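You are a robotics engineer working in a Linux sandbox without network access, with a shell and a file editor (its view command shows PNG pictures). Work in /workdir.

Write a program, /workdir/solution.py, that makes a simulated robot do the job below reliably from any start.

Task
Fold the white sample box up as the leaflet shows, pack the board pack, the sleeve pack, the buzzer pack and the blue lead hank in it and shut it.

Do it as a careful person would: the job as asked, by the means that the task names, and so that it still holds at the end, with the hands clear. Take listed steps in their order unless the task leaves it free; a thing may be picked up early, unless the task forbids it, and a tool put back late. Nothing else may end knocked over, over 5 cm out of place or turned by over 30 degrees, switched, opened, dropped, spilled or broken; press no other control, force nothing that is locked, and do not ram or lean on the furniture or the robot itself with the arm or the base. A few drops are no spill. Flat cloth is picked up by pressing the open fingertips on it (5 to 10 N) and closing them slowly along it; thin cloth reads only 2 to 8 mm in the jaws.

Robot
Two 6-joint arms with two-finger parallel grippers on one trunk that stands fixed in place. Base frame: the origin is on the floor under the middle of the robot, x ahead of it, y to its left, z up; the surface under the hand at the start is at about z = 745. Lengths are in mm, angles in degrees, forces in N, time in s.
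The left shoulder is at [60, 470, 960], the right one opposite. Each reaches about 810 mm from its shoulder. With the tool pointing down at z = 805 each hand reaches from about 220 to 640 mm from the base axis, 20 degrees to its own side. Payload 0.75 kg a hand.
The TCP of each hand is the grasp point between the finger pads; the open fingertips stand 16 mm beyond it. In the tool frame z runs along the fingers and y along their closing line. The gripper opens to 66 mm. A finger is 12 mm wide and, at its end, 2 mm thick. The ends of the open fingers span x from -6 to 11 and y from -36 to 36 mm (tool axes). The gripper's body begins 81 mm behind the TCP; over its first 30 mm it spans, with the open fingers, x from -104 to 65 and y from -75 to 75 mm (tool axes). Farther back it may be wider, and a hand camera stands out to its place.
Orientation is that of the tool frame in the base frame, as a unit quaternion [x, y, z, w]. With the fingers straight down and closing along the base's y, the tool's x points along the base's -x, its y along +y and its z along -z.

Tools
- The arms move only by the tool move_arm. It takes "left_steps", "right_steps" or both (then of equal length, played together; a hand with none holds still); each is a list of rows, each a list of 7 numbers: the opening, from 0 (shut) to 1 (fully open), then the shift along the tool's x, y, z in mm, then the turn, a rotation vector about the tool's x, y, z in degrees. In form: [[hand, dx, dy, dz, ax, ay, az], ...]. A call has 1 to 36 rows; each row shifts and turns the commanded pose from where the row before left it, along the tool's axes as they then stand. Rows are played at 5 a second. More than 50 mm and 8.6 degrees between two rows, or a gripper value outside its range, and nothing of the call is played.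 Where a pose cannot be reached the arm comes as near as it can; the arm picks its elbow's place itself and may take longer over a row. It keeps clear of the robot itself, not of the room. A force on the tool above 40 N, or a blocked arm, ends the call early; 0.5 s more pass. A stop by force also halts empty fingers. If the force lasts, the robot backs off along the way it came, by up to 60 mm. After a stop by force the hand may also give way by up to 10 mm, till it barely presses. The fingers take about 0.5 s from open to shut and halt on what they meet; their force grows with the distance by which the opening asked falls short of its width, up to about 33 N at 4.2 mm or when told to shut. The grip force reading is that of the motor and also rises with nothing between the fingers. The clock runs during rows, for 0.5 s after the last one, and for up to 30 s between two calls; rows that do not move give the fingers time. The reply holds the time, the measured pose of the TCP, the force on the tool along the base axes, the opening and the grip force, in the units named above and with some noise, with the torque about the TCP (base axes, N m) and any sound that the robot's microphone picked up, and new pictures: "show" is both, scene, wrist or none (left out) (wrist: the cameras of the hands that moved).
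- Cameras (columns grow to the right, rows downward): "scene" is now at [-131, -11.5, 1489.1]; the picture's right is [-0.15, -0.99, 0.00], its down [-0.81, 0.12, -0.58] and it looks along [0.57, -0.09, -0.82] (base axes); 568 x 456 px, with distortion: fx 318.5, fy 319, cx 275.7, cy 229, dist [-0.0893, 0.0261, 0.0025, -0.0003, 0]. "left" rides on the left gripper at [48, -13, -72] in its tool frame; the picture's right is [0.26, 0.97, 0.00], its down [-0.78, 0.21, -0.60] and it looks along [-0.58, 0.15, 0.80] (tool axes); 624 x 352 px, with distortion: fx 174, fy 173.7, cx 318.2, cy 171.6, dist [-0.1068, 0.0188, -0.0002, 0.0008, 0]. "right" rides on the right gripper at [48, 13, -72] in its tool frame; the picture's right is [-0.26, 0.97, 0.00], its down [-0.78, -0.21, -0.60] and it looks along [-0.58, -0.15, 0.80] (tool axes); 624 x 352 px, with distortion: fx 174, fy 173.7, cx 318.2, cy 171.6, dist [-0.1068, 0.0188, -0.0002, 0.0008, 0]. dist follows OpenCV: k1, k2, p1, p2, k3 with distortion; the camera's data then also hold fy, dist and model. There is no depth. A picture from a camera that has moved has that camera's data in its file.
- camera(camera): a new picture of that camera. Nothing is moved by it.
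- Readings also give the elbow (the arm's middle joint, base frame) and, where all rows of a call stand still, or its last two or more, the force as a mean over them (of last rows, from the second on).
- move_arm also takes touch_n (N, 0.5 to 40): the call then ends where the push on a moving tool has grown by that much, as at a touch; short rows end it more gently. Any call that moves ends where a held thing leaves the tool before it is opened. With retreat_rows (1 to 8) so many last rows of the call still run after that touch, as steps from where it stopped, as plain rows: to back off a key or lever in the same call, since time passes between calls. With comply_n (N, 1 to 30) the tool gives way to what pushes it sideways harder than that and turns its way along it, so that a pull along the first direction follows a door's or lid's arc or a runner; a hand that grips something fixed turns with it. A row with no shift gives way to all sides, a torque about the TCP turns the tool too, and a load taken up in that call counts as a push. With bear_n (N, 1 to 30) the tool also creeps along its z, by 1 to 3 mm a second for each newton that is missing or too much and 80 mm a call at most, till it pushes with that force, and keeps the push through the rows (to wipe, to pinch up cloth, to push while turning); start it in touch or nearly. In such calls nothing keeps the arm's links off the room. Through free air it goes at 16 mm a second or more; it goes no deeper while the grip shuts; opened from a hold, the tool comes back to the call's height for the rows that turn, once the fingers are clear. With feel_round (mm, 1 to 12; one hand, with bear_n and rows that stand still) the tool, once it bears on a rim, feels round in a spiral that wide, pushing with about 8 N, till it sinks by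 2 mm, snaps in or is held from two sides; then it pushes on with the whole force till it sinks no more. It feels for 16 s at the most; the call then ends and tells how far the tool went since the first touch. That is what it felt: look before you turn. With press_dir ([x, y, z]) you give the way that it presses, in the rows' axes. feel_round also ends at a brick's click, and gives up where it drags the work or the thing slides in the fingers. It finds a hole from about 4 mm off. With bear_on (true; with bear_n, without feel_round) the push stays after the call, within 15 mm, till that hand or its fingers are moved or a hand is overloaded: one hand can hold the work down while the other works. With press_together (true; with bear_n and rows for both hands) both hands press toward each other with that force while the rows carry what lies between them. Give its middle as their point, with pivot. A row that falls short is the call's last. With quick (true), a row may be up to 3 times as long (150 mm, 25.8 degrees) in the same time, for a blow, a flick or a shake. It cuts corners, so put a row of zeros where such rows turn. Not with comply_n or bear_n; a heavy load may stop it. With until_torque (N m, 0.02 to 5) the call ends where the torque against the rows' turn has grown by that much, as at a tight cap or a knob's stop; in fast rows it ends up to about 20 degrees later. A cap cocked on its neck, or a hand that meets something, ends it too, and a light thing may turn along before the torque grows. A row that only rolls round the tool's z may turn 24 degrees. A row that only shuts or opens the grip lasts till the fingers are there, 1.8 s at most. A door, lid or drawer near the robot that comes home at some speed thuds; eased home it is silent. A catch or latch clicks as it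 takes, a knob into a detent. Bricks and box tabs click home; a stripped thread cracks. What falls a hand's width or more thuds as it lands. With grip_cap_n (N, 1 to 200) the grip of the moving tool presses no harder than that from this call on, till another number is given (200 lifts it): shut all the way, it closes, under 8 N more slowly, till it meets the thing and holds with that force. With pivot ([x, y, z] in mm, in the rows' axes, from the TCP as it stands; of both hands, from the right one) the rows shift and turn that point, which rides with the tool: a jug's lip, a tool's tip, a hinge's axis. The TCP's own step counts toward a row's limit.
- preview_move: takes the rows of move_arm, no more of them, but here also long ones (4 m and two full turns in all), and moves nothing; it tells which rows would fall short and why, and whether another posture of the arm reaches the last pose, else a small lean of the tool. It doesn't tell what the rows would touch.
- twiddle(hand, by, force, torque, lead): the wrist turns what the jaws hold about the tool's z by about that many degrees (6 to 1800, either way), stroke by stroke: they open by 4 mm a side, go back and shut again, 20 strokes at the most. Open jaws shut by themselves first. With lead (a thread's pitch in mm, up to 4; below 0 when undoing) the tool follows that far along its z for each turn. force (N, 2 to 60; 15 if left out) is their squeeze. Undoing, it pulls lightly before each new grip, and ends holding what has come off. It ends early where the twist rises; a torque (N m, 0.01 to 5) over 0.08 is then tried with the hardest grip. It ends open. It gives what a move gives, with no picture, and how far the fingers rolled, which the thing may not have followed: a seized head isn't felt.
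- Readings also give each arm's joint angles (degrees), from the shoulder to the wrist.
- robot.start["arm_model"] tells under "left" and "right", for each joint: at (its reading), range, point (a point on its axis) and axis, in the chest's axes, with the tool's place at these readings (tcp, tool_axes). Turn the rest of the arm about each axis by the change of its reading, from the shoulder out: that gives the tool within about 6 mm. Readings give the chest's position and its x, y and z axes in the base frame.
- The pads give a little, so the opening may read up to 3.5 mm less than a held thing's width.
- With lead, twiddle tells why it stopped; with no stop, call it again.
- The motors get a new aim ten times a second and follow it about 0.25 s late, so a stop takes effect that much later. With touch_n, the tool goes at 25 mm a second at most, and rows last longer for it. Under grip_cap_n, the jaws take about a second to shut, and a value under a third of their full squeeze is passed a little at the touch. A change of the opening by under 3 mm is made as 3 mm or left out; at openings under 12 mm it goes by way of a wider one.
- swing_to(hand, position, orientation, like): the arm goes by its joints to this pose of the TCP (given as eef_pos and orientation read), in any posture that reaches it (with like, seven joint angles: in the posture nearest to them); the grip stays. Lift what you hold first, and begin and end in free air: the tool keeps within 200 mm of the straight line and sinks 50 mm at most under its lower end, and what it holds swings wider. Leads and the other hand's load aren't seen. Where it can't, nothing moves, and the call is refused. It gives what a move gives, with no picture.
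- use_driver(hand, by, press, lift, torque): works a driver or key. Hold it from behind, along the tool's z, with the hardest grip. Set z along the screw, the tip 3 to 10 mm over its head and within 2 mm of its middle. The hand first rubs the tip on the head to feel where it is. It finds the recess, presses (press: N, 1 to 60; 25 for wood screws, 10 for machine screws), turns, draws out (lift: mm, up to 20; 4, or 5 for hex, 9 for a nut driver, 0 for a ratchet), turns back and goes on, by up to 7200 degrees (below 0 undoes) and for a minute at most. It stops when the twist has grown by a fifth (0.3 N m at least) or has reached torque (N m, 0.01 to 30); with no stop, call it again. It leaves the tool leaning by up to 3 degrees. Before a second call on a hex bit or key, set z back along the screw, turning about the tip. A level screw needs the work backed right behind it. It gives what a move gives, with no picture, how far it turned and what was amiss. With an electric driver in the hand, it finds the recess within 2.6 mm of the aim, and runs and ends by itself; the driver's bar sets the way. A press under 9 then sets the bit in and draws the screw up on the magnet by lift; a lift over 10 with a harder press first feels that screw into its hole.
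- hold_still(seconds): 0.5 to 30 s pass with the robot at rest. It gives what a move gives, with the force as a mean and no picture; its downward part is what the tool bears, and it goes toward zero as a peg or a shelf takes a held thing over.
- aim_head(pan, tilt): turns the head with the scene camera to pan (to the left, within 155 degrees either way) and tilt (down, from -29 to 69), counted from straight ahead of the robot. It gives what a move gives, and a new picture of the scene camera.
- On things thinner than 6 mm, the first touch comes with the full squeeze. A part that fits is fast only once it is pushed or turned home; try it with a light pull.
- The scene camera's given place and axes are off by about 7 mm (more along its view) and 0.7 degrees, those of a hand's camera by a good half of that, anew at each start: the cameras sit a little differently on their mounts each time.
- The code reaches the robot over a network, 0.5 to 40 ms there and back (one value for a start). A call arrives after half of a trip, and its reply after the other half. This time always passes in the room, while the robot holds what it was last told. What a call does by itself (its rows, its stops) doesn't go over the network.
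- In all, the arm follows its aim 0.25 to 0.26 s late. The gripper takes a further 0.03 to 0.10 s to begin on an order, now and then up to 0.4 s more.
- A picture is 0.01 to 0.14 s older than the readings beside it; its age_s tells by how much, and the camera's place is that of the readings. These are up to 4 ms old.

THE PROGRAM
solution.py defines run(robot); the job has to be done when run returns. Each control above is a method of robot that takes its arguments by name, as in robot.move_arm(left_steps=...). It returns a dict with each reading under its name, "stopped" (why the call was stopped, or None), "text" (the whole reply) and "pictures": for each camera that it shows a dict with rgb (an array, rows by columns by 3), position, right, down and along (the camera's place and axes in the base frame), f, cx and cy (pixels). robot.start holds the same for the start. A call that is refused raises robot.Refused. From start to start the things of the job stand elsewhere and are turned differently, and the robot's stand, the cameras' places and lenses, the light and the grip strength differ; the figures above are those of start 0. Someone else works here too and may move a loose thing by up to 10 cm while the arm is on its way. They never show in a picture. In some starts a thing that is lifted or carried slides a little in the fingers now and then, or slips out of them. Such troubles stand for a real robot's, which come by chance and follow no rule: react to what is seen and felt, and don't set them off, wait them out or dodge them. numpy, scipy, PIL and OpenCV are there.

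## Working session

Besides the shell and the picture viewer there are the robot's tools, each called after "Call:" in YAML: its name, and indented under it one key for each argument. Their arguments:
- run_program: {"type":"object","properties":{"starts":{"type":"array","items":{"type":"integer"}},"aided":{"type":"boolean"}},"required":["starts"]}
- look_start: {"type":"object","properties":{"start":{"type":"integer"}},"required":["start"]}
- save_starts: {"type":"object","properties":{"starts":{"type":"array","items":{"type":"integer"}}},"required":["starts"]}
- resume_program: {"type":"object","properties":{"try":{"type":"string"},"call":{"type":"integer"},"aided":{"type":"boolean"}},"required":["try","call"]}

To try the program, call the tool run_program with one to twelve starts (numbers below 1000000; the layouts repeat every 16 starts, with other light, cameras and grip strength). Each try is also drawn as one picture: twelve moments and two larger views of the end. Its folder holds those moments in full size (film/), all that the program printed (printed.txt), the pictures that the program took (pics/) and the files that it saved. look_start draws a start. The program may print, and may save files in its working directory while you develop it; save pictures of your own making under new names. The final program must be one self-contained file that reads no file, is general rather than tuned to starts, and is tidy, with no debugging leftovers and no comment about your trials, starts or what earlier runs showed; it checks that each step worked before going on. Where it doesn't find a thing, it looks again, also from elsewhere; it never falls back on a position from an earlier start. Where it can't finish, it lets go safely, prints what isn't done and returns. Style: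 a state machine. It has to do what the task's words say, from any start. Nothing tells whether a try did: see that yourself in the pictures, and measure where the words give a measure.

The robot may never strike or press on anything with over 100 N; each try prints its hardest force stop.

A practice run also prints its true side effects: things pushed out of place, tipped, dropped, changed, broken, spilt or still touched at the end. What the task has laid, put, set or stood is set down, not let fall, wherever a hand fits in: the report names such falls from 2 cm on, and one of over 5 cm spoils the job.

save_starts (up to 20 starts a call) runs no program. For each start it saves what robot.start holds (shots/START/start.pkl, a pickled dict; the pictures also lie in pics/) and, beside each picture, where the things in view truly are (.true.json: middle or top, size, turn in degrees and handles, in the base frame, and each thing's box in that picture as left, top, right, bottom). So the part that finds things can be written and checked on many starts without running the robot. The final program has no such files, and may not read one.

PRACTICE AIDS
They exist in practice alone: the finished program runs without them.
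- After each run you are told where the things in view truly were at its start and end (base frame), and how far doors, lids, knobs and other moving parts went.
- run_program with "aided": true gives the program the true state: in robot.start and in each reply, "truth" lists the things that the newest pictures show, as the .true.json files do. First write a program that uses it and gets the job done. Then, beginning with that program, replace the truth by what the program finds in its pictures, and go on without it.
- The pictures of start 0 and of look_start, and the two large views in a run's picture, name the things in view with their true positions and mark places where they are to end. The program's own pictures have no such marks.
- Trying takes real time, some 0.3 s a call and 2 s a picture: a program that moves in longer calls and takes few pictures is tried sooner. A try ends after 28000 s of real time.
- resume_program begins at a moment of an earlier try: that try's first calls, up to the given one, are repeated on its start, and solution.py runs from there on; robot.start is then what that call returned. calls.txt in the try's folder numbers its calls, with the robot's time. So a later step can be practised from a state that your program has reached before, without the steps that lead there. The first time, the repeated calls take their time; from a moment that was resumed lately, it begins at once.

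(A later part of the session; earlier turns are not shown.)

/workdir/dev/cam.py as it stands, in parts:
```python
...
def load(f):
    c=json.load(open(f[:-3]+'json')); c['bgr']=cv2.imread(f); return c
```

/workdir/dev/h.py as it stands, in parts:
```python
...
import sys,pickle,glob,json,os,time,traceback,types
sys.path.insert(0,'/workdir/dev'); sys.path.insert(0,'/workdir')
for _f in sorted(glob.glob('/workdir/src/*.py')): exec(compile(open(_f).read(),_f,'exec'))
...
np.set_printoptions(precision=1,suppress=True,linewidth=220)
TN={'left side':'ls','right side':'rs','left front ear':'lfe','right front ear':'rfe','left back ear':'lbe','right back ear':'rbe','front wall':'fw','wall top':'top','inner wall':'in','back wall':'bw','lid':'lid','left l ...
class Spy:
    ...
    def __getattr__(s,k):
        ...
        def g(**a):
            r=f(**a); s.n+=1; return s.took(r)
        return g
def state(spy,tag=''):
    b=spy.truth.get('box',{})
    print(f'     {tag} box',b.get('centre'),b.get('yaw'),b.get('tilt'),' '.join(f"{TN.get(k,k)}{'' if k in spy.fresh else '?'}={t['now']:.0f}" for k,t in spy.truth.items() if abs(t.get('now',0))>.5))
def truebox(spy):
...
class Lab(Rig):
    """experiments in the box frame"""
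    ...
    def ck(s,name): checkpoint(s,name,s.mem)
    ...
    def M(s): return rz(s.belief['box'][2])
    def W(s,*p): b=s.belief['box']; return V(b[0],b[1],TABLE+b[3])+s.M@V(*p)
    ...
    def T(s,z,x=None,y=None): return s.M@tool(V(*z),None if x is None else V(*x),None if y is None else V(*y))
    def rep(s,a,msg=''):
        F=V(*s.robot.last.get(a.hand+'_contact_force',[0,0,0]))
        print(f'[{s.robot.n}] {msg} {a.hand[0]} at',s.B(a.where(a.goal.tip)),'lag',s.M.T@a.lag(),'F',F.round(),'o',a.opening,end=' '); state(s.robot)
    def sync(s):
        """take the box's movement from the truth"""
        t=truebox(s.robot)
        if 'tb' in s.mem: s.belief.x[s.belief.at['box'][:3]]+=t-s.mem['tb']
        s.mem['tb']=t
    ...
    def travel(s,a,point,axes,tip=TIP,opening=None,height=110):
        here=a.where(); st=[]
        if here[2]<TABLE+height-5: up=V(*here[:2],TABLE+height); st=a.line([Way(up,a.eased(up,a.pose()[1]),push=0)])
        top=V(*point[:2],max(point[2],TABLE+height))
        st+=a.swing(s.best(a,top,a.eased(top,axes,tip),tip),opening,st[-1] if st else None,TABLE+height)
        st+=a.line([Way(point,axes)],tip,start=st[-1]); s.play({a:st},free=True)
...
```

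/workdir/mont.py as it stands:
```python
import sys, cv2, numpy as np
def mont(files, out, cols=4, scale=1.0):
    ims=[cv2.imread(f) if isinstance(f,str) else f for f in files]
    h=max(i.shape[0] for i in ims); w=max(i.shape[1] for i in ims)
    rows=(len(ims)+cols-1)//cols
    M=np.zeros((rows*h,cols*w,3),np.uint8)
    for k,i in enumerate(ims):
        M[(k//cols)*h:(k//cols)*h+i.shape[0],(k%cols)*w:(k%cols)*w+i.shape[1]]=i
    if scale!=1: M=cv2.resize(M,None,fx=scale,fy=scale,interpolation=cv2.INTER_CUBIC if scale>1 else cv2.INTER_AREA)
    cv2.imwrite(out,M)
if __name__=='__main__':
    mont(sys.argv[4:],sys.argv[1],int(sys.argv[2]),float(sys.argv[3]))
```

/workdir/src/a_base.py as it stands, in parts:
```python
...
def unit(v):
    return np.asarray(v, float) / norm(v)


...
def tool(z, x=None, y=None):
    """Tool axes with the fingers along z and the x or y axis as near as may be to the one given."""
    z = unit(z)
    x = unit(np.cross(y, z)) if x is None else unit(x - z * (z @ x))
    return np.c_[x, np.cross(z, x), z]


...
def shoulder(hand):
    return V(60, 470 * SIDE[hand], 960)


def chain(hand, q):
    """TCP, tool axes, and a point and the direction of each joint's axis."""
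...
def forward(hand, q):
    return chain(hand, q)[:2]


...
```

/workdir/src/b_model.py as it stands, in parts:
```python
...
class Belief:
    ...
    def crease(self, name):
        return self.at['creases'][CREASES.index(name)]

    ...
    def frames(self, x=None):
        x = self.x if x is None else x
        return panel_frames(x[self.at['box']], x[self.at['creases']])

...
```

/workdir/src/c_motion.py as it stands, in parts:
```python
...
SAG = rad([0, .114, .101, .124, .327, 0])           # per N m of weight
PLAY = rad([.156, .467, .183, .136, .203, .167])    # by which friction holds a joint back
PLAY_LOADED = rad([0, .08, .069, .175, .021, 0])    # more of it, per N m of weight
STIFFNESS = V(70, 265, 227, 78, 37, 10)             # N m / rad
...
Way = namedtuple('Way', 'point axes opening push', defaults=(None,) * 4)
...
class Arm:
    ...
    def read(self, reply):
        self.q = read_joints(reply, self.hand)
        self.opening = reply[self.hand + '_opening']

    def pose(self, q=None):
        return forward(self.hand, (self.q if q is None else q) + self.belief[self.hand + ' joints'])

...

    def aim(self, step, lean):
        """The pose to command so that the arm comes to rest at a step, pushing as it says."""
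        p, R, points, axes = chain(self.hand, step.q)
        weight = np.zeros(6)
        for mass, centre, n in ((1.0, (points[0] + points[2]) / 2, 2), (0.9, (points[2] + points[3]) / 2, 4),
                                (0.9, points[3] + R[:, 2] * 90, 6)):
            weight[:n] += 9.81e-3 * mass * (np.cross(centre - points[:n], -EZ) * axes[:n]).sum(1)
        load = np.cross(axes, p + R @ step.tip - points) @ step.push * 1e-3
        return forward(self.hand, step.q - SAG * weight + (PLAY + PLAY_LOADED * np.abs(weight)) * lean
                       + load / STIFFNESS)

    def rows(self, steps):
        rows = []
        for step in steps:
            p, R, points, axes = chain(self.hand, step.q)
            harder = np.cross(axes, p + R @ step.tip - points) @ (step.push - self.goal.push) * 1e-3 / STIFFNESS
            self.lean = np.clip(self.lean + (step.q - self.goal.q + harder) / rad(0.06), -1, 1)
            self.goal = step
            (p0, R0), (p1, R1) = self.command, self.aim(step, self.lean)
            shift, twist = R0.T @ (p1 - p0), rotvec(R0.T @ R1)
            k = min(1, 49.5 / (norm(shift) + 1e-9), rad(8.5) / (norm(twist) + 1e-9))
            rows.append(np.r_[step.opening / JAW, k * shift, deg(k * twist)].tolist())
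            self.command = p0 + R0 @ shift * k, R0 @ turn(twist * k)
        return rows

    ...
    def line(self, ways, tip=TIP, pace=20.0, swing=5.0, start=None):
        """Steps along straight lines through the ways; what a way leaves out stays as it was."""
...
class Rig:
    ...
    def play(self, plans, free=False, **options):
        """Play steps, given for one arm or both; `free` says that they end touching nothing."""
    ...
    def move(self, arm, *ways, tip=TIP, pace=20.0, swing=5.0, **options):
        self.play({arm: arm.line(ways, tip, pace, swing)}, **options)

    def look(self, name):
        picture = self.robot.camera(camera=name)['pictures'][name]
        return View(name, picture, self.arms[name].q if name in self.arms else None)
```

```bash
cd /workdir; python3 - <<'E'
s=open('src/c_motion.py').read()
old=s[s.index("            p, R, points, axes = chain(self.hand, step.q)\n            harder"):s.index("            self.goal = step")]
s=s.replace(old,"""            self.lean = np.clip(self.lean + (step.q - self.goal.q + 0.4 * self.give(step)) / rad(0.06), -1, 1)
""")
s=s.replace("""        load = np.cross(axes, p + R @ step.tip - points) @ step.push * 1e-3
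        return forward(self.hand, step.q - SAG * weight + (PLAY + PLAY_LOADED * np.abs(weight)) * lean
                       + load / STIFFNESS)
""","""        friction = PLAY + PLAY_LOADED * np.abs(weight)
        return forward(self.hand, step.q - SAG * weight + friction * lean + self.give(step))
""")
s=s.replace('''    def aim(self, step, lean):''','''    def give(self, step):
        """How far the joints yield under a step's push."""
        p, R, points, axes = chain(self.hand, step.q)
        return np.cross(axes, p + R @ step.tip - points) @ step.push * 1e-3 / STIFFNESS

    def aim(self, step, lean):''')
open('src/c_motion.py','w').write(s)
s=open('dev/h.py').read()
s=s.replace("r=f(**a); s.n+=1","r=f(**{k:v for k,v in a.items() if v is not None}); s.n+=1")
s=s.replace("""f"{TN.get(k,k)}{'' if k in spy.fresh else '?'}={t['now']:.0f}\"""","""f"{TN.get(k,k)}{'' if k in spy.fresh else '?'}={t['now']:.1f}\"""").replace("abs(t.get('now',0))>.5","abs(t.get('now',0))>.35")
s=s.replace("print(f'     {tag} box'","print(f'{tag}| box'")
open('dev/h.py','w').write(s)
E
cat > solution.py <<'E'
import sys; sys.path.insert(0,'/workdir/dev')
from h import *
@guard
def run(S):
    L,R,b=S.left,S.right,S.belief; W=S.W
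    S.look('scene')
    S.travel(R,W(-30,0,12),S.T((0,.7,-1),y=(1,0,0)),opening=40)
    S.move(R,Way(W(-30,0,6)),Way(push=V(0,0,-15)),pace=4); S.rep(R,'hold')
    FT=V(0,-33,16)
    S.travel(L,W(148,10,12),S.T((-.2,-.3,-1),y=(-1,0,0)),tip=FT,opening=66)
    for al,be,F,cap in ((.2,.3,4,0),(.2,0.05,4,0),(.2,.05,7,0),(.2,.05,0,4),(.5,.5,4,0),(.5,.5,7,0)):
      try:
        print('---',al,be,F,cap); S.sync()
        A=S.T((-al,-be,-1),y=(-1,0,0)); FT=V(0,-33,16)+V(6*(be>.1)*-1,0,0)
        S.move(L,Way(W(146,10,12),A,66,0),tip=FT,free=True)
        S.move(L,Way(W(146,10,0)),Way(push=V(0,0,-1)),tip=FT,pace=4); S.rep(L,'down')
        if cap: S.move(L,Way(opening=0),*[Way()]*8,tip=FT,grip_cap_n=cap); x=146
        else: S.move(L,Way(W(138,10,0)),Way(push=S.M@V(-F/2,0,-1)),Way(push=S.M@V(-F,0,-1)),tip=FT,pace=3); x=138
        S.rep(L,'edge')
        for z in (2,5,9):
            S.move(L,Way(W(x-z/4,10,z),push=S.M@V(-F,0,0)),tip=FT,pace=1); S.rep(L,f'z{z}')
      except Trouble as e: print(e)
      S.move(L,Way(W(150,10,12),opening=66,push=0),tip=FT,pace=5,grip_cap_n=200)
E
```

```text
(no output)
```

Call:
resume_program:
  try: "012_start9"
  call: 25
  aided: true

```text
start 9: the program ran to its end; ended at 134 s after 46 calls; force stops 0; side effects: kit box is still touched; picture: runs/015_start9/film.png
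truly, at the start (base frame, mm): white sample box middle [397.0, 111.0, 746.0], turned 10.0 degrees; board pack middle [413.0, -224.0, 755.0], turned -66.0 degrees; white sample box inside top [397.0, 112.0, 748.0], turned 10.0 degrees; sleeve pack middle [294.0, -170.0, 754.0], turned -55.0 degrees; buzzer pack middle [607.0, -235.0, 754.0], turned 80.0 degrees; blue lead hank middle [438.0, -137.0, 755.0], turned 149.0 degrees; white sample box left side middle [287.0, 90.0, 746.0], turned to -0.0 degrees (shut 90.0, open 0.0); white sample box left front ear middle [306.0, -13.0, 746.0], turned to -0.0 degrees (shut 90.0, open 0.0); white sample box left back ear middle [268.0, 193.0, 746.0], turned to 0.0 degrees (shut 90.0, open 0.0); white sample box front wall middle [416.0, 8.0, 746.0], turned to -0.0 degrees (shut 90.0, open 0.0); white sample box wall top middle [421.0, -21.0, 746.0], turned to -0.0 degrees (shut 90.0, open 0.0); white sample box inner wall middle [426.0, -49.0, 746.0], turned to -0.0 degrees (shut 90.0, open 0.0); white sample box back wall middle [378.0, 214.0, 746.0], turned to -0.0 degrees (shut 90.0, open 0.0); white sample box right side middle [507.0, 131.0, 746.0], turned to -0.0 degrees (shut 90.0, open 0.0); white sample box left lid wing middle [260.0, 296.0, 746.0], turned to 0.0 degrees (shut 90.0, open 0.0); white sample box right front ear middle [526.0, 28.0, 746.0], turned to -0.0 degrees (shut 90.0, open 0.0)
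truly, at the end (base frame, mm): white sample box middle [382.0, 112.0, 746.0], turned 13.0 degrees; board pack middle [413.0, -224.0, 755.0], turned -66.0 degrees; white sample box inside top [382.0, 114.0, 748.0], turned 13.0 degrees; sleeve pack middle [294.0, -170.0, 754.0], turned -55.0 degrees; buzzer pack middle [607.0, -235.0, 754.0], turned 80.0 degrees; blue lead hank middle [438.0, -137.0, 755.0], turned 149.0 degrees; white sample box right side middle [492.0, 138.0, 747.0], turned to 0.3 degrees (shut 90.0, open 0.0); white sample box left side middle [273.0, 86.0, 747.0], turned to 0.1 degrees (shut 90.0, open 0.0); white sample box right back ear middle [467.0, 239.0, 747.0], turned to 0.5 degrees (shut 90.0, open 0.0); white sample box front wall middle [407.0, 10.0, 747.0], turned to 0.1 degrees (shut 90.0, open 0.0); white sample box back wall middle [358.0, 214.0, 746.0], turned to 0.1 degrees (shut 90.0, open 0.0); white sample box right front ear middle [516.0, 36.0, 747.0], turned to 0.1 degrees (shut 90.0, open 0.0); white sample box left front ear middle [298.0, -16.0, 747.0], turned to 0.1 degrees (shut 90.0, open 0.0); white sample box wall top middle [413.0, -18.0, 747.0], turned to -0.0 degrees (shut 90.0, open 0.0); white sample box left back ear middle [249.0, 187.0, 747.0], turned to 0.4 degrees (shut 90.0, open 0.0); white sample box inner wall middle [420.0, -46.0, 747.0], turned to -0.0 degrees (shut 90.0, open 0.0)
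truly, parts that move: white sample box left side turns from 90 (shut) to 0 (open) degrees: -0 at the start, -0 to 0.1 on the way, 0.1 at the end; white sample box left front ear turns from 90 (shut) to 0 (open) degrees: -0 at the start, -0 to 0.1 on the way, 0.1 at the end; white sample box left back ear turns from 90 (shut) to 0 (open) degrees: 0 at the start, 0 to 0.4 on the way, 0.4 at the end; white sample box front wall turns from 90 (shut) to 0 (open) degrees: -0 at the start, -0 to 0.1 on the way, 0.1 at the end; white sample box wall top turns from 90 (shut) to 0 (open) degrees: -0 at the start, -0 to -0 on the way, -0 at the end; white sample box inner wall turns from 90 (shut) to 0 (open) degrees: -0 at the start, -0 to -0 on the way, -0 at the end; white sample box back wall turns from 90 (shut) to 0 (open) degrees: -0 at the start, -0 to 0.1 on the way, 0.1 at the end; white sample box right side turns from 90 (shut) to 0 (open) degrees: -0 at the start, -0 to 15.1 on the way, 0.3 at the end
 [393.0, 110.0, 746.0] 11.0 0 rs=11.8
--- 0.2 0.05 7 0
[45] down l at [142.6  10.8  -1.1] lag [ 3.4 -0.8  1.1] F [ 4. -2. 10.] o 65.1 | box [393.0, 110.0, 746.0] 11.0 0 
[46] edge l at [134.3  12.2  -1.1] lag [ 3.7 -2.2  1.1] F [19.  0.  6.] o 65.9 | box [391.0, 110.0, 746.0] 12.0 0 
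[47] z2 l at [132.5  14.4  -0.8] lag [ 5.  -4.4  2.8] F [ 2. 12.  0.] o 66.1 | box [389.0, 111.0, 746.0] 12.0 0 
[48] z5 l at [132.   15.2   0.5] lag [ 4.8 -5.2  4.5] F [31. -8. -6.] o 66.1 | box [388.0, 111.0, 746.0] 12.0 0 rs=1.4
[49] z9 l at [131.2  15.3   8.6] lag [ 4.5 -5.3  0.4] F [21.  0. -8.] o 65.9 | box [388.0, 111.0, 746.0] 12.0 0 rs=10.5
--- 0.2 0.05 0 4
[52] down l at [144.9   9.4  -1.3] lag [1.1 0.6 1.3] F [11. -7.  8.] o 65.5 | box [388.0, 111.0, 746.0] 12.0 0 
[53] edge l at [149.   12.7  -2.8] lag [-3.  -2.7  2.8] F [-8.  7.  1.] o 39.3 | box [388.0, 111.0, 746.0] 13.0 0 rs=0.8
[54] z2 l at [149.2  13.1   0.6] lag [-3.7 -3.1  1.4] F [13. -6. -8.] o 39.1 | box [388.0, 111.0, 746.0] 13.0 0 rs=4.3
[55] z5 l at [149.7  13.3   4.4] lag [-4.9 -3.3  0.6] F [17. -7. -8.] o 37.0 | box [387.0, 111.0, 746.0] 13.0 0 rs=8.6
[56] z9 l at [141.   12.5   8.6] lag [ 2.7 -2.5  0.4] F [ 1.  1. -6.] o 23.0 | box [387.0, 111.0, 746.0] 13.0 0 
--- 0.5 0.5 4 0
[59] down l at [146.4  10.7  -0.3] lag [-0.4 -0.7  0.3] F [-6.  3.  3.] o 65.9 | box [387.0, 111.0, 746.0] 13.0 0 
[60] edge l at [136.3  11.2  -2.3] lag [ 1.7 -1.2  2.3] F [18. -2.  1.] o 65.9 | box [387.0, 112.0, 746.0] 13.0 0 
[61] z2 l at [136.2  11.7  -0.3] lag [ 1.3 -1.7  2.3] F [12.  2. -7.] o 65.9 | box [387.0, 112.0, 746.0] 13.0 0 rs=1.7
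[62] z5 l at [135.2  11.8   7.1] lag [ 1.5 -1.8 -2.1] F [29. -5. -7.] o 65.9 | box [387.0, 112.0, 746.0] 13.0 0 rs=10.3
[63] z9 l at [134.3  11.7  11.4] lag [ 1.5 -1.7 -2.4] F [29. -5. -8.] o 65.9 | box [387.0, 112.0, 746.0] 13.0 0 rs=14.9
--- 0.5 0.5 7 0
[66] down l at [145.4   8.5  -0.2] lag [0.6 1.5 0.2] F [ 3. -2.  4.] o 65.9 | box [387.0, 112.0, 746.0] 13.0 0 
[67] edge l at [133.4  11.8  -2. ] lag [ 4.6 -1.8  2. ] F [14.  5. -0.] o 66.1 | box [384.0, 112.0, 746.0] 13.0 0 lbe=0.4 rbe=0.5
[68] z2 l at [132.6  12.2  -2.1] lag [ 4.9 -2.2  4.1] F [25.  1. -3.] o 66.1 | box [383.0, 112.0, 746.0] 13.0 0 lbe=0.4 rbe=0.5
[69] z5 l at [132.1  12.8   1.9] lag [ 4.7 -2.8  3.1] F [33. -3. -6.] o 66.1 | box [383.0, 112.0, 746.0] 13.0 0 lbe=0.4 rs=4.3 rbe=0.5
[70] z9 l at [130.5  12.8  11.2] lag [ 5.3 -2.8 -2.2] F [30. -2. -8.] o 65.9 | box [382.0, 112.0, 746.0] 13.0 0 lbe=0.4 rs=15.1 rbe=0.5
```

```bash
cd /workdir; head -14 runs/015_start9/printed.txt
```

```text
resumed /workdir/runs/012_start9/ck.pkl calib
[28] hold r at [-32.9   0.2   4.4] lag [ 2.9 -0.2  1.6] F [14. 20. 15.] o 40.0 | box [397.0, 111.0, 746.0] 10.0 0 
--- 0.2 0.3 4 0
[31] down l at [146.    8.7  -1.9] lag [-0.   1.3  1.9] F [ 3. -2.  3.] o 65.9 | box [397.0, 110.0, 746.0] 10.0 0 
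[32] edge l at [136.4  11.4  -1.8] lag [ 1.6 -1.4  1.8] F [17. -2.  5.] o 65.9 | box [397.0, 110.0, 746.0] 10.0 0 
[33] z2 l at [134.6  12.7  -1.7] lag [ 2.9 -2.7  3.7] F [16. -2. -7.] o 65.9 | box [395.0, 110.0, 746.0] 11.0 0 
[34] z5 l at [134.1  12.9   2.9] lag [ 2.7 -2.9  2.1] F [22. -6. -9.] o 65.9 | box [395.0, 110.0, 746.0] 11.0 0 rs=5.1
[35] z9 l at [133.2  12.8   8. ] lag [ 2.5 -2.8  1. ] F [19. -4. -9.] o 65.9 | box [394.0, 110.0, 746.0] 11.0 0 rs=10.9
--- 0.2 0.05 4 0
[38] down l at [144.8  10.6  -1.1] lag [ 1.2 -0.6  1.1] F [-17.  11.   5.] o 65.9 | box [394.0, 110.0, 746.0] 11.0 0 
[39] edge l at [136.7  11.5  -1.2] lag [ 1.3 -1.5  1.2] F [18. -4.  7.] o 65.9 | box [394.0, 110.0, 746.0] 11.0 0 
[40] z2 l at [135.2  12.9  -0.5] lag [ 2.3 -2.9  2.5] F [13. -1. -6.] o 65.9 | box [393.0, 110.0, 746.0] 11.0 0 
[41] z5 l at [135.   13.1   4.4] lag [ 1.7 -3.1  0.6] F [27. -9. -9.] o 65.9 | box [393.0, 110.0, 746.0] 11.0 0 rs=5.8
[42] z9 l at [134.   13.3   9.7] lag [ 1.8 -3.3 -0.7] F [ 28. -11.  -8.] o 65.9 | box [393.0, 110.0, 746.0] 11.0 0 rs=11.8
```

```bash
cd /workdir; cat > dev/ops.py <<'E'
from h import *
def hold(S,a,X,Y,z,y,F=15,opening=40):
    S.travel(a,S.W(X,Y,14),S.T(z,y=y),opening=opening)
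    S.move(a,Way(S.W(X,Y,5)),Way(push=V(0,0,-F)),pace=4)
def side(S,s,over=18,al=.35,be=.3):
    L,R,W=S.left,S.right,S.W
    A=S.T((-s*al,-be,-1),y=(-1,0,0)); FT=V(-3,-33*s,16); M=S.M
    S.travel(L,W(s*147,10,12),A,tip=FT,opening=66)
    st=L.line([Way(W(s*146,10,0)),Way(push=V(0,0,-1)),Way(W(s*138,10,0)),Way(push=M@V(-2*s,0,-1)),Way(push=M@V(-4*s,0,-1))],FT,pace=4)
    st+=L.line([Way(W(s*(86.5+51.5*np.cos(a)-a*3),10,51.5*np.sin(a)),push=M@V(-4*s,0,0)) for a in rad(np.arange(2,46,4))],FT,start=st[-1])
    S.play({L:st}); S.rep(L,'arc')
    S.move(L,Way(W(s*105,10,34),push=M@V(-2*s,0,0)),tip=FT,pace=5); S.rep(L,'mid')
    S.move(L,Way(W(s*(88-34*np.tan(rad(over))),10,34)),tip=FT,pace=5); S.rep(L,'over')
    return FT
E
cat > solution.py <<'E'
import sys; sys.path.insert(0,'/workdir/dev')
from ops import *
@guard
def run(S):
    L,R,b=S.left,S.right,S.belief; W=S.W
    S.look('scene')
    hold(S,R,-35,0,(0,.7,-1),(1,0,0))
    FT=side(S,1,10)
    for x in (78,73):
        S.move(L,Way(W(110,10,34),push=0),tip=FT,pace=6); S.rep(L,'back')
        S.robot.hold_still(seconds=5); S.rep(L,'5 s')
        S.move(L,Way(W(x,10,34),push=S.M@V(-2,0,0)),tip=FT,pace=5); S.rep(L,'over')
    S.move(L,Way(W(110,10,34),push=0),tip=FT,pace=6); S.rep(L,'back')
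    S.move(L,Way(W(110,10,90)),tip=FT,show='both'); S.sync(); S.ck('side1')
    S.travel(L,W(-147,60,110),S.T((.35,-.3,-1),y=(-1,0,0)),tip=V(0,33,16))
    S.move(R,Way(push=0),Way(W(-35,0,14)),Way(W(25,0,14)),Way(W(25,0,5)),Way(push=V(0,0,-15)),pace=8)
    FT=side(S,-1,20)
    S.move(L,Way(W(-110,10,34),push=0),tip=FT,pace=6); S.rep(L,'back')
    S.move(L,Way(W(-110,10,90)),tip=FT,show='both'); S.sync(); S.rep(L); S.ck('side2')
E
```

```text
(no output)
```

Call:
resume_program:
  try: "012_start9"
  call: 25
  aided: true

```text
start 9: the program ran to its end; ended at 116 s after 18 calls; force stops 0; side effects: kit box is still touched; picture: runs/016_start9/film.png
truly, at the start (base frame, mm): white sample box middle [397.0, 111.0, 746.0], turned 10.0 degrees; board pack middle [413.0, -224.0, 755.0], turned -66.0 degrees; white sample box inside top [397.0, 112.0, 748.0], turned 10.0 degrees; sleeve pack middle [294.0, -170.0, 754.0], turned -55.0 degrees; buzzer pack middle [607.0, -235.0, 754.0], turned 80.0 degrees; blue lead hank middle [438.0, -137.0, 755.0], turned 149.0 degrees; white sample box left side middle [287.0, 90.0, 746.0], turned to -0.0 degrees (shut 90.0, open 0.0); white sample box left front ear middle [306.0, -13.0, 746.0], turned to -0.0 degrees (shut 90.0, open 0.0); white sample box left back ear middle [268.0, 193.0, 746.0], turned to 0.0 degrees (shut 90.0, open 0.0); white sample box front wall middle [416.0, 8.0, 746.0], turned to -0.0 degrees (shut 90.0, open 0.0); white sample box wall top middle [421.0, -21.0, 746.0], turned to -0.0 degrees (shut 90.0, open 0.0); white sample box inner wall middle [426.0, -49.0, 746.0], turned to -0.0 degrees (shut 90.0, open 0.0); white sample box back wall middle [378.0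, 214.0, 746.0], turned to -0.0 degrees (shut 90.0, open 0.0); white sample box right side middle [507.0, 131.0, 746.0], turned to -0.0 degrees (shut 90.0, open 0.0); white sample box left lid wing middle [260.0, 296.0, 746.0], turned to 0.0 degrees (shut 90.0, open 0.0); white sample box right front ear middle [526.0, 28.0, 746.0], turned to -0.0 degrees (shut 90.0, open 0.0)
truly, at the end (base frame, mm): white sample box middle [395.0, 109.0, 746.0], turned 11.0 degrees; board pack middle [413.0, -224.0, 755.0], turned -66.0 degrees; white sample box inside top [394.0, 111.0, 748.0], turned 11.0 degrees; sleeve pack middle [294.0, -170.0, 754.0], turned -55.0 degrees; buzzer pack middle [607.0, -235.0, 754.0], turned 80.0 degrees; blue lead hank middle [438.0, -137.0, 755.0], turned 149.0 degrees; white sample box left side middle [285.0, 88.0, 747.0], turned to 0.1 degrees (shut 90.0, open 0.0); white sample box front wall middle [414.0, 6.0, 747.0], turned to 0.1 degrees (shut 90.0, open 0.0); white sample box back wall middle [375.0, 212.0, 746.0], turned to 0.1 degrees (shut 90.0, open 0.0); white sample box left front ear middle [304.0, -15.0, 747.0], turned to 0.0 degrees (shut 90.0, open 0.0); white sample box wall top middle [420.0, -22.0, 747.0], turned to -0.0 degrees (shut 90.0, open 0.0); white sample box left back ear middle [265.0, 191.0, 747.0], turned to 0.1 degrees (shut 90.0, open 0.0); white sample box right side middle [505.0, 130.0, 749.0], turned to 5.3 degrees (shut 90.0, open 0.0); white sample box inner wall middle [425.0, -50.0, 747.0], turned to -0.0 degrees (shut 90.0, open 0.0); white sample box right front ear middle [524.0, 27.0, 749.0], turned to -0.0 degrees (shut 90.0, open 0.0); white sample box right back ear middle [485.0, 233.0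, 749.0], turned to 0.0 degrees (shut 90.0, open 0.0)
truly, parts that move: white sample box left side turns from 90 (shut) to 0 (open) degrees: -0 at the start, -0 to 0.1 on the way, 0.1 at the end; white sample box left front ear turns from 90 (shut) to 0 (open) degrees: -0 at the start, -0 to -0 on the way, 0 at the end; white sample box left back ear turns from 90 (shut) to 0 (open) degrees: 0 at the start, 0 to 0.1 on the way, 0.1 at the end; white sample box front wall turns from 90 (shut) to 0 (open) degrees: -0 at the start, -0 to 0.1 on the way, 0.1 at the end; white sample box wall top turns from 90 (shut) to 0 (open) degrees: -0 at the start, -0 to -0 on the way, -0 at the end; white sample box inner wall turns from 90 (shut) to 0 (open) degrees: -0 at the start, -0 to -0 on the way, -0 at the end; white sample box back wall turns from 90 (shut) to 0 (open) degrees: -0 at the start, -0 to 0.1 on the way, 0.1 at the end; white sample box right side turns from 90 (shut) to 0 (open) degrees: -0 at the start, -0 to 5.3 on the way, 5.3 at the end
resumed /workdir/runs/012_start9/ck.pkl calib
[30] arc l at [105.   5.  31.] lag [17.6  5.   3.4] F [ 20. -10.  -5.] o 65.9 | box [395.0, 110.0, 746.0] 11.0 0 rs=5.2
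[31] mid l at [96.6  7.3 31.5] lag [8.4 2.7 2.5] F [ 18. -10.  -6.] o 65.9 | box [395.0, 110.0, 746.0] 11.0 0 rs=5.2
[32] over l at [73.2  8.  31.6] lag [8.8 2.  2.4] F [ 15. -10.  -5.] o 65.9 | box [395.0, 110.0, 746.0] 11.0 0 rs=5.2
[33] back l at [109.7  10.1  33.4] lag [ 0.3 -0.1  0.6] F [-17.   9.   3.] o 65.9 | box [395.0, 110.0, 746.0] 11.0 0 rs=5.3
[34] 5 s l at [109.7  10.1  33.4] lag [ 0.3 -0.1  0.6] F [-11.   6.   2.] o 65.9 | box [395.0, 110.0, 746.0] 11.0 0 rs=5.3
[35] over l at [69.7  8.1 32.6] lag [8.3 1.9 1.4] F [ 16. -10.  -6.] o 65.9 | box [395.0, 110.0, 746.0] 11.0 0 rs=5.3
[36] back l at [109.7  11.   34.6] lag [ 0.3 -1.  -0.6] F [-18.   8.   2.] o 65.9 | box [395.0, 110.0, 746.0] 11.0 0 rs=5.3
[37] 5 s l at [109.7  11.   34.6] lag [ 0.3 -1.  -0.6] F [-11.   5.   2.] o 65.9 | box [395.0, 110.0, 746.0] 11.0 0 rs=5.3
[38] over l at [64.1  7.4 33.1] lag [8.9 2.6 0.9] F [16. -9. -6.] o 65.9 | box [395.0, 110.0, 746.0] 11.0 0 rs=5.3
[39] back l at [109.5  10.3  34.5] lag [ 0.5 -0.3 -0.5] F [-16.   9.   2.] o 65.9 | box [395.0, 110.0, 746.0] 11.0 0 rs=5.3
== checkpoint side1: call 41 t=104.0
TROUBLE the right arm does not reach [419. 115. 759.]
Traceback (most recent call last):
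  File "solution.py", line 16, in run
    S.move(R,Way(push=0),Way(W(-35,0,14)),Way(W(25,0,14)),Way(W(25,0,5)),Way(push=V(0,0,-15)),pace=8)
    ~~~~~~^^^^^^^^^^^^^^^^^^^^^^^^^^^^^^^^^^^^^^^^^^^^^^^^^^^^^^^^^^^^^^^^^^^^^^^^^^^^^^^^^^^^^^^^^^^
  File "/workdir/src/c_motion.py", line 158, in move
    self.play({arm: arm.line(ways, tip, pace, swing)}, **options)
                    ~~~~~~~~^^^^^^^^^^^^^^^^^^^^^^^^
  File "/workdir/src/c_motion.py", line 104, in line
    raise Trouble(f'the {self.hand} arm does not reach {np.round(point)}')
h.Trouble: the right arm does not reach [419. 115. 759.]
```

```bash
cd /workdir; cat > dev/ops.py <<'E'
from h import *
def radial(a,p,tilt,flip=1):
    r=unit((p-shoulder(a.hand))*[1,1,0]); return tool(r*np.sin(rad(tilt))-EZ*np.cos(rad(tilt)),x=flip*r)
def hold(S,a,X,Y,tilt=40,F=15,opening=40,flip=1,height=110):
    A=radial(a,S.W(X,Y,0),tilt,flip)
    S.travel(a,S.W(X,Y,14),A,opening=opening,height=height)
    S.move(a,Way(S.W(X,Y,6)),Way(push=V(0,0,-F)),pace=4)
def duo(S,a,st,o,**k):
    """the other hand counters the level part of the push"""
    g=o.goal; S.play({a:st,o:[g._replace(push=V(*(-.7*s.push[:2]),g.push[2])) for s in st]},**k)
def side(S,s,over=18,al=.35,be=.3,Y=10):
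    L,R,W=S.left,S.right,S.W; M=S.M
    A=S.T((-s*al,-be,-1),y=(-1,0,0)); FT=V(-3,-33*s,16)
    P=lambda a,r=51.5,dz=0: W(s*(86.5+r*np.cos(a)),Y,r*np.sin(a)+dz)
    F=lambda a,N,T: M@V(-s*(N*np.cos(a)+T*np.sin(a)),0,T*np.cos(a)-N*np.sin(a))
    S.travel(L,W(s*147,Y,12),A,tip=FT,opening=66)
    st=L.line([Way(W(s*146,Y,0)),Way(push=V(0,0,-1)),Way(W(s*138,Y,0)),Way(push=F(0,3,-1)),Way(push=F(0,7,-1))],FT,pace=4)
    st+=L.line([Way(P(a),push=F(a,7,min(2,a*8))) for a in rad(np.arange(2,29,4.3))],FT,start=st[-1])
    duo(S,L,st,R); S.rep(L,'lift')
    duo(S,L,L.line([Way(P(rad(25),56),push=0),Way(W(s*146,Y,14)),Way(W(s*145,Y,3))],FT,pace=6),R); S.rep(L,'let')
    FT=FT-V(0,0,9)
    st=L.line([Way(P(rad(12)))],FT,pace=4)
    st+=L.line([Way(P(a),push=F(a,3*np.cos(a),2)) for a in rad(np.arange(15,51,7))],FT,start=st[-1])
    duo(S,L,st,R); S.rep(L,'arc')
    FT=FT+V(0,0,9)
    duo(S,L,L.line([Way(W(s*100,Y,34),push=M@V(-3*s,0,0))],FT,pace=5),R); S.rep(L,'mid')
    duo(S,L,L.line([Way(W(s*(88-34*np.tan(rad(over))),Y,34))],FT,pace=5),R); S.rep(L,'over')
    return FT
E
cat > solution.py <<'E'
import sys; sys.path.insert(0,'/workdir/dev')
from ops import *
@guard
def run(S):
    L,R,b=S.left,S.right,S.belief; W=S.W
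    S.look('scene')
    hold(S,R,-20,-10)
    FT=side(S,1,10)
    for x in (78,73):
        duo(S,L,L.line([Way(W(110,10,34),push=0)],FT,pace=6),R); S.rep(L,'back')
        S.robot.hold_still(seconds=5); S.rep(L,'5 s')
        duo(S,L,L.line([Way(W(x,10,34),push=S.M@V(-3,0,0))],FT,pace=5),R); S.rep(L,'over')
    duo(S,L,L.line([Way(W(110,10,34),push=0)],FT,pace=6),R); S.rep(L,'back')
    S.move(L,Way(W(110,10,90)),tip=FT,show='both'); S.sync(); S.ck('side1')
    S.travel(L,W(-147,90,110),S.T((.35,-.3,-1),y=(-1,0,0)),tip=V(0,33,16))
    S.move(R,Way(push=0),Way(W(-20,-10,14)),Way(W(20,-10,14)),Way(W(20,-10,5)),Way(push=V(0,0,-15)),pace=8)
    FT=side(S,-1,20)
    duo(S,L,L.line([Way(W(-110,10,34),push=0)],FT,pace=6),R); S.rep(L,'back')
    S.move(L,Way(W(-110,10,90)),tip=FT,show='both'); S.sync(); S.rep(L); S.ck('side2')
E
```

```text
(no output)
```

Call:
resume_program:
  try: "012_start9"
  call: 25
  aided: true

```text
start 9: the program ran to its end; ended at 62 s after 1 calls; force stops 0; side effects: none; picture: runs/017_start9/film.png
truly, at the start (base frame, mm): white sample box middle [397.0, 111.0, 746.0], turned 10.0 degrees; board pack middle [413.0, -224.0, 755.0], turned -66.0 degrees; white sample box inside top [397.0, 112.0, 748.0], turned 10.0 degrees; sleeve pack middle [294.0, -170.0, 754.0], turned -55.0 degrees; buzzer pack middle [607.0, -235.0, 754.0], turned 80.0 degrees; blue lead hank middle [438.0, -137.0, 755.0], turned 149.0 degrees; white sample box left side middle [287.0, 90.0, 746.0], turned to -0.0 degrees (shut 90.0, open 0.0); white sample box left front ear middle [306.0, -13.0, 746.0], turned to -0.0 degrees (shut 90.0, open 0.0); white sample box left back ear middle [268.0, 193.0, 746.0], turned to 0.0 degrees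 (shut 90.0, open 0.0); white sample box front wall middle [416.0, 8.0, 746.0], turned to -0.0 degrees (shut 90.0, open 0.0); white sample box wall top middle [421.0, -21.0, 746.0], turned to -0.0 degrees (shut 90.0, open 0.0); white sample box inner wall middle [426.0, -49.0, 746.0], turned to -0.0 degrees (shut 90.0, open 0.0); white sample box back wall middle [378.0, 214.0, 746.0], turned to -0.0 degrees (shut 90.0, open 0.0); white sample box right side middle [507.0, 131.0, 746.0], turned to -0.0 degrees (shut 90.0, open 0.0); white sample box left lid wing middle [260.0, 296.0, 746.0], turned to 0.0 degrees (shut 90.0, open 0.0); white sample box right front ear middle [526.0, 28.0, 746.0], turned to -0.0 degrees (shut 90.0, open 0.0)
truly, at the end (base frame, mm): white sample box middle [397.0, 111.0, 746.0], turned 10.0 degrees; board pack middle [413.0, -224.0, 755.0], turned -66.0 degrees; white sample box inside top [397.0, 112.0, 748.0], turned 10.0 degrees; sleeve pack middle [294.0, -170.0, 754.0], turned -55.0 degrees; buzzer pack middle [607.0, -235.0, 754.0], turned 80.0 degrees; blue lead hank middle [438.0, -137.0, 755.0], turned 149.0 degrees; white sample box wall top middle [421.0, -21.0, 746.0], turned to -0.0 degrees (shut 90.0, open 0.0); white sample box front wall middle [416.0, 8.0, 746.0], turned to -0.0 degrees (shut 90.0, open 0.0); white sample box inner wall middle [426.0, -49.0, 746.0], turned to -0.0 degrees (shut 90.0, open 0.0); white sample box right front ear middle [526.0, 28.0, 746.0], turned to -0.0 degrees (shut 90.0, open 0.0); white sample box left front ear middle [306.0, -13.0, 746.0], turned to -0.0 degrees (shut 90.0, open 0.0); white sample box right side middle [507.0, 131.0, 746.0], turned to -0.0 degrees (shut 90.0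, open 0.0); white sample box left side middle [287.0, 90.0, 746.0], turned to -0.0 degrees (shut 90.0, open 0.0); white sample box back wall middle [378.0, 214.0, 746.0], turned to -0.0 degrees (shut 90.0, open 0.0); white sample box right back ear middle [488.0, 234.0, 746.0], turned to 0.0 degrees (shut 90.0, open 0.0); white sample box left back ear middle [268.0, 193.0, 746.0], turned to 0.0 degrees (shut 90.0, open 0.0)
truly, parts that move: white sample box left side turns from 90 (shut) to 0 (open) degrees: -0 at the start, -0 to -0 on the way, -0 at the end; white sample box left front ear turns from 90 (shut) to 0 (open) degrees: -0 at the start, -0 to -0 on the way, -0 at the end; white sample box left back ear turns from 90 (shut) to 0 (open) degrees: 0 at the start, 0 to 0 on the way, 0 at the end; white sample box front wall turns from 90 (shut) to 0 (open) degrees: -0 at the start, -0 to -0 on the way, -0 at the end; white sample box wall top turns from 90 (shut) to 0 (open) degrees: -0 at the start, -0 to -0 on the way, -0 at the end; white sample box inner wall turns from 90 (shut) to 0 (open) degrees: -0 at the start, -0 to -0 on the way, -0 at the end; white sample box back wall turns from 90 (shut) to 0 (open) degrees: -0 at the start, -0 to -0 on the way, -0 at the end; white sample box right side turns from 90 (shut) to 0 (open) degrees: -0 at the start, -0 to -0 on the way, -0 at the end
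resumed /workdir/runs/012_start9/ck.pkl calib
TROUBLE the right arm does not reach [379.  98. 855.]
Traceback (most recent call last):
  File "/workdir/dev/ops.py", line 6, in hold
    S.travel(a,S.W(X,Y,14),A,opening=opening,height=height)
    ~~~~~~~~^^^^^^^^^^^^^^^^^^^^^^^^^^^^^^^^^^^^^^^^^^^^^^^
  File "/workdir/dev/h.py", line 96, in travel
    st+=a.swing(s.best(a,top,a.eased(top,axes,tip),tip),opening,st[-1] if st else None,TABLE+height)
                             ~~~~~~~^^^^^^^^^^^^^^
  File "/workdir/src/c_motion.py", line 55, in eased
    raise Trouble(f'the {self.hand} arm does not reach {np.round(point)}')
h.Trouble: the right arm does not reach [379.  98. 855.]
```

```bash
cd /workdir; cat >> dev/h.py <<'E'

# ---- dry runs
from scipy.spatial import cKDTree
def _box(x,y,z,d=9):
    g=[np.linspace(a,b,max(2,int((b-a)/d)+1)) for a,b in (x,y,z)]; P=np.stack(np.meshgrid(*g,indexing='ij'),-1)
    m=np.ones(P.shape[:3],bool); m[1:-1,1:-1,1:-1]=False; return P[m]
def hand_points(hand,opening):
    o=opening/2; F=[]
    for z in np.arange(16,-82,-6.):
        k=min(1,(16-z)/66); x0,x1=-6-42*k,6+(8 if z<-35 else 0); t=2+24*k
        for s in (1,-1): F+=[(x,s*(o+y),z) for x in np.linspace(x0,x1,5) for y in (0,t)]
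    cy=-13*SIDE[hand]
    return dict(finger=np.array(F),rail=_box((-35,15),(-78,78),(-107,-81)),cam=_box((38,65),(cy-14,cy+14),(-96,-70)),mount=_box((-104,-35),(-25,25),(-135,-81)),body=_box((-35,15),(-25,25),(-215,-107)))
def card_points(b):
    P={}
    for k,(R,t) in b.frames().items():
        o=PANELS[k][3]; g=np.stack(np.meshgrid(np.arange(o[:,0].min(),o[:,0].max(),5),np.arange(o[:,1].min(),o[:,1].max(),5)),-1).reshape(-1,2)
        g=np.r_[g[[cv2.pointPolygonTest(o.astype('f4'),tuple(p),False)>=0 for p in g.tolist()]],RIM[RIM_PANEL==list(PANELS).index(k)][:,:2]]
        P[k]=np.c_[g,0*g[:,0]]@R.T+t
    return P
def clearances(rig,plans):
    n=max(map(len,plans.values())); CP=card_points(rig.belief); names=np.concatenate([[k]*len(p) for k,p in CP.items()]); T=cKDTree(np.vstack(list(CP.values()))); worst={}
    def note(k,d): worst[k]=min(worst.get(k,1e9),d)
    for i in sorted(set(range(0,n,2))|{n-1}):
        cl={}
        for h,a in rig.arms.items():
            st=plans[a][min(i,len(plans[a])-1)] if a in plans else a.goal; p,R=a.pose(st.q)
            cl[h]={k:P@R.T+p for k,P in hand_points(h,st.opening).items()}
            _,_,O,_=chain(h,st.q); fore=O[3]+np.linspace(0,1,12)[:,None]*(O[2]-O[3]); cl[h]['fore']=np.vstack([fore+30*d for d in np.r_[np.eye(3),-np.eye(3)]])
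            if a in plans:
                m=np.minimum(st.q-LOW,HIGH-st.q); note(f'{h[0]} q{m.argmin()} limit',deg(m.min())*3); note(f'{h[0]} elbow',(deg(st.q[2])-12)*1.5); note(f'{h[0]} wrist sing',abs(deg(st.q[4]))*1.5)
                for k,P in cl[h].items():
                    if k!='finger':
                        d,j=T.query(P); note(f'{h[0]} {k}-{names[j[d.argmin()]]}',d.min()); note(f'{h[0]} {k}-table',P[:,2].min()-TABLE)
                    note(f'{h[0]} {k}-platform',np.maximum(P[:,0]-170,P[:,2]-833).min())
        Tr=cKDTree(np.vstack(list(cl['right'].values()))); nr=np.concatenate([[k]*len(p) for k,p in cl['right'].items()])
        for k,P in cl['left'].items(): d,j=Tr.query(P); note(f'l {k}-r {nr[j[d.argmin()]]}',d.min())
    return {k:round(float(v)) for k,v in worst.items() if v<15}
class DrySpy:
    def __init__(s,start): s.start=start; s.n=0; s.truth={}; s.fresh=set(); s.last={}; s.Refused=Exception
    def __getattr__(s,k): return lambda **a:{}
class Dry(Lab):
    def __init__(s,run,name):
        d=sorted(glob.glob(f'/workdir/runs/{run}*'))[-1]; st=None
        with open(d+'/ck.pkl','rb') as fh:
            while st is None or st['name']!=name: st=pickle.load(fh)
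        Rig.__init__(s,DrySpy(pickle.load(open('/workdir/shots/0/start.pkl','rb')))); s.at,s.mem=name,st['extra'] or {}
        s.belief.x[:len(st['x'])]=st['x']
        for h,a in s.arms.items(): a.goal=Step(*st['arms'][h]['goal']); a.q=a.goal.q
        for k,t in st['truth'].items():
            if 'now' in t: s.belief.x[s.belief.crease({'front wall':'front','wall top':'top','inner wall':'inner','back wall':'back'}.get(k,k.replace('lid wing','wing')))]=rad(t['now'])
    def play(s,plans,**k):
        c=clearances(s,plans); fr=[f for f in traceback.extract_stack() if f.filename.endswith(('solution.py','ops.py'))]
        if c: print('  line',[f.lineno for f in fr],c)
        for a,st in plans.items(): a.goal=st[-1]; a.q=a.goal.q
    def look(s,n): pass
    def rep(s,*a): pass
    def sync(s): pass
    def ck(s,n): print('ck',n)
def _set(s,**k):
    N=dict(ls='left side',rs='right side',lfe='left front ear',rfe='right front ear',lbe='left back ear',rbe='right back ear',fw='front',top='top',inn='inner',bw='back',lid='lid',flap='flap',lw='left wing',rw='right wing')
    for a,v in k.items(): s.belief.x[s.belief.crease(N[a])]=rad(v)
Lab.set=_set
def guard(f):
    def run(robot):
        try: f(robot if isinstance(robot,Lab) else Lab(robot))
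        except Trouble as e: print('TROUBLE',e); print([(os.path.basename(t.filename),t.lineno) for t in traceback.extract_tb(sys.exc_info()[2])])
    return run
E
cat > dry.py <<'E'
import os; os.environ['OMP_NUM_THREADS']='1'
import sys,solution
from h import Dry
solution.run(Dry(*sys.argv[1:3]))
E
sed -i 's/def hold(S,a,X,Y,tilt=40,F=15,opening=40,flip=1/def hold(S,a,X,Y,tilt=38,F=15,opening=40,flip=-1/' dev/ops.py
sed -i "s/S.ck('side1')/S.set(rs=90); S.ck('side1')/; s/    FT=side(S,-1,20)/    FT=side(S,-1,20); S.set(ls=90)/" solution.py
python3 dry.py 012 calib
```

```text
Traceback (most recent call last):
  File "/workdir/dry.py", line 4, in <module>
    solution.run(Dry(*sys.argv[1:3]))
                 ~~~^^^^^^^^^^^^^^^^
  File "/workdir/dev/h.py", line 164, in __init__
    if 'now' in t: s.belief.x[s.belief.crease({'front wall':'front','wall top':'top','inner wall':'inner','back wall':'back'}.get(k,k.replace('lid wing','wing')))]=rad(t['now'])
                              ~~~~~~~~~~~~~~~^^^^^^^^^^^^^^^^^^^^^^^^^^^^^^^^^^^^^^^^^^^^^^^^^^^^^^^^^^^^^^^^^^^^^^^^^^^^^^^^^^^^^^^^^^^^^^^^^^^^^^^^^^^^^^^^^^^^^
  File "/workdir/src/b_model.py", line 148, in crease
    return self.at['creases'][CREASES.index(name)]
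                              ~~~~~~~~~~~~~^^^^^^
ValueError: 'lid flap' is not in list
```

```bash
cd /workdir; sed -i "s/k.replace('lid wing','wing')))\]/k.replace('lid wing','wing').replace('lid flap','flap')))]/; s/'right lid wing':'rw'}/'right lid wing':'rw','lid flap':'flap'}/" dev/h.py; python3 dry.py 012 calib
```

```text
ck side1
TROUBLE the left arm does not reach [236. 174. 855.]
[('h.py', 179), ('solution.py', 15), ('h.py', 97), ('c_motion.py', 104)]
```

```bash
cd /workdir; sed -i 's/A=S.T((-s\*al,-be,-1),y=(-1,0,0)); FT=V(-3,-33\*s,16)/A=S.T((-s*al,-be,-1),y=(-s,0,0)); FT=V(-3*s,-33,16)/' dev/ops.py; sed -i 's/S.T((.35,-.3,-1),y=(-1,0,0)),tip=V(0,33,16)/S.T((.35,-.3,-1),y=(1,0,0)),tip=V(0,-33,16)/' solution.py; python3 dry.py 012 calib
```

```text
ck side1
  line [15] {'l finger-r mount': 1, 'l cam-r mount': 11}
  line [17, 16] {'l rail-platform': 2, 'l finger-r rail': 3}
  line [17, 19, 10] {'l rail-platform': -2, 'l finger-r rail': 0, 'l rail-r rail': 9}
  line [17, 20, 10] {'l rail-platform': -1, 'l finger-r rail': 2, 'l rail-r rail': 14}
  line [17, 24, 10] {'l rail-platform': 3, 'l finger-r rail': 1, 'l rail-r rail': 9}
  line [17, 26, 10] {'l finger-r rail': 1}
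  line [17, 27, 10] {'l finger-r finger': 1, 'l rail-r mount': 6, 'l mount-r body': 4, 'l finger-r mount': 0}
  line [18, 10] {'r cam-left front ear': 9, 'l finger-r finger': 1, 'l rail-r mount': 11, 'l mount-r body': 4, 'l finger-r rail': 2}
  line [19] {'l finger-r rail': 1}
ck side2
```

```bash
cd /workdir; python3 - <<'E'
s=open('dev/ops.py').read()
s=s.replace("def side(S,s,over=18,al=.35,be=.3,Y=10):\n    L,R,W=S.left,S.right,S.W; M=S.M","def side(S,s,over=18,al=.25,be=.3,Y=10):\n    L,R=(S.left,S.right)[::s]; W=S.W; M=S.M")
s=s.replace("A=S.T((-s*al,-be,-1),y=(-s,0,0)); FT=V(-3*s,-33,16)","A=S.T((-s*al,-s*be,-1),y=(-s,0,0)); FT=V(-3,-33,16)")
s=s.replace("def duo(","""def hold2(S,a,X,Y,z,y,F=15,opening=40,height=110):
    S.travel(a,S.W(X,Y,14),S.T(z,y=y),opening=opening,height=height)
    S.move(a,Way(S.W(X,Y,6)),Way(push=V(0,0,-F)),pace=4)
def duo(""")
open('dev/ops.py','w').write(s)
E
cat > solution.py <<'E'
import sys; sys.path.insert(0,'/workdir/dev')
from ops import *
@guard
def run(S):
    L,R,b=S.left,S.right,S.belief; W=S.W
    S.look('scene')
    S.travel(R,W(-147,-100,110),S.T((.25,.3,-1),y=(1,0,0)))
    hold2(S,L,45,10,(0,-.5,-1),(1,0,0))
    FT=side(S,-1,10,Y=-15); S.set(ls=90)
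    for x in (78,73):
        duo(S,R,R.line([Way(W(-110,-15,34),push=0)],FT,pace=6),L); S.rep(R,'back')
        S.robot.hold_still(seconds=5); S.rep(R,'5 s')
        duo(S,R,R.line([Way(W(-x,-15,34),push=S.M@V(3,0,0))],FT,pace=5),L); S.rep(R,'over')
    duo(S,R,R.line([Way(W(-110,-15,34),push=0)],FT,pace=6),L); S.rep(R,'back')
    S.move(R,Way(W(-110,-15,90)),tip=FT,show='both'); S.sync(); S.ck('side1')
    S.travel(L,W(147,90,110),S.T((-.25,-.3,-1),y=(-1,0,0)),tip=V(0,-33,16))
    hold2(S,R,-15,-10,(.15,.8,-1),(1,-.19,0))
    FT=side(S,1,20); S.set(rs=90)
    duo(S,L,L.line([Way(W(110,10,34),push=0)],FT,pace=6),R); S.rep(L,'back')
    S.move(L,Way(W(110,10,90)),tip=FT,show='both'); S.sync(); S.rep(L); S.ck('side2')
E
python3 dry.py 012 calib
```

```text
  line [13, 13] {'l mount-r rail': 13}
  line [13, 13] {'l mount-r rail': 8}
  line [14, 13] {'l mount-r rail': 13}
ck side1
  line [17, 10] {'r rail-left front ear': 9, 'r mount-inner': 14}
  line [18, 22, 13] {'r rail-left front ear': 9, 'r mount-inner': 14}
  line [18, 23, 13] {'r rail-left front ear': 9, 'r mount-inner': 14}
  line [18, 27, 13] {'r rail-left front ear': 9, 'r mount-inner': 14}
  line [18, 29, 13] {'r rail-left front ear': 9, 'r mount-inner': 14}
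  line [18, 30, 13] {'r rail-left front ear': 9, 'r mount-inner': 14}
  line [19, 13] {'r rail-left front ear': 9, 'r mount-inner': 14}
ck side2
```

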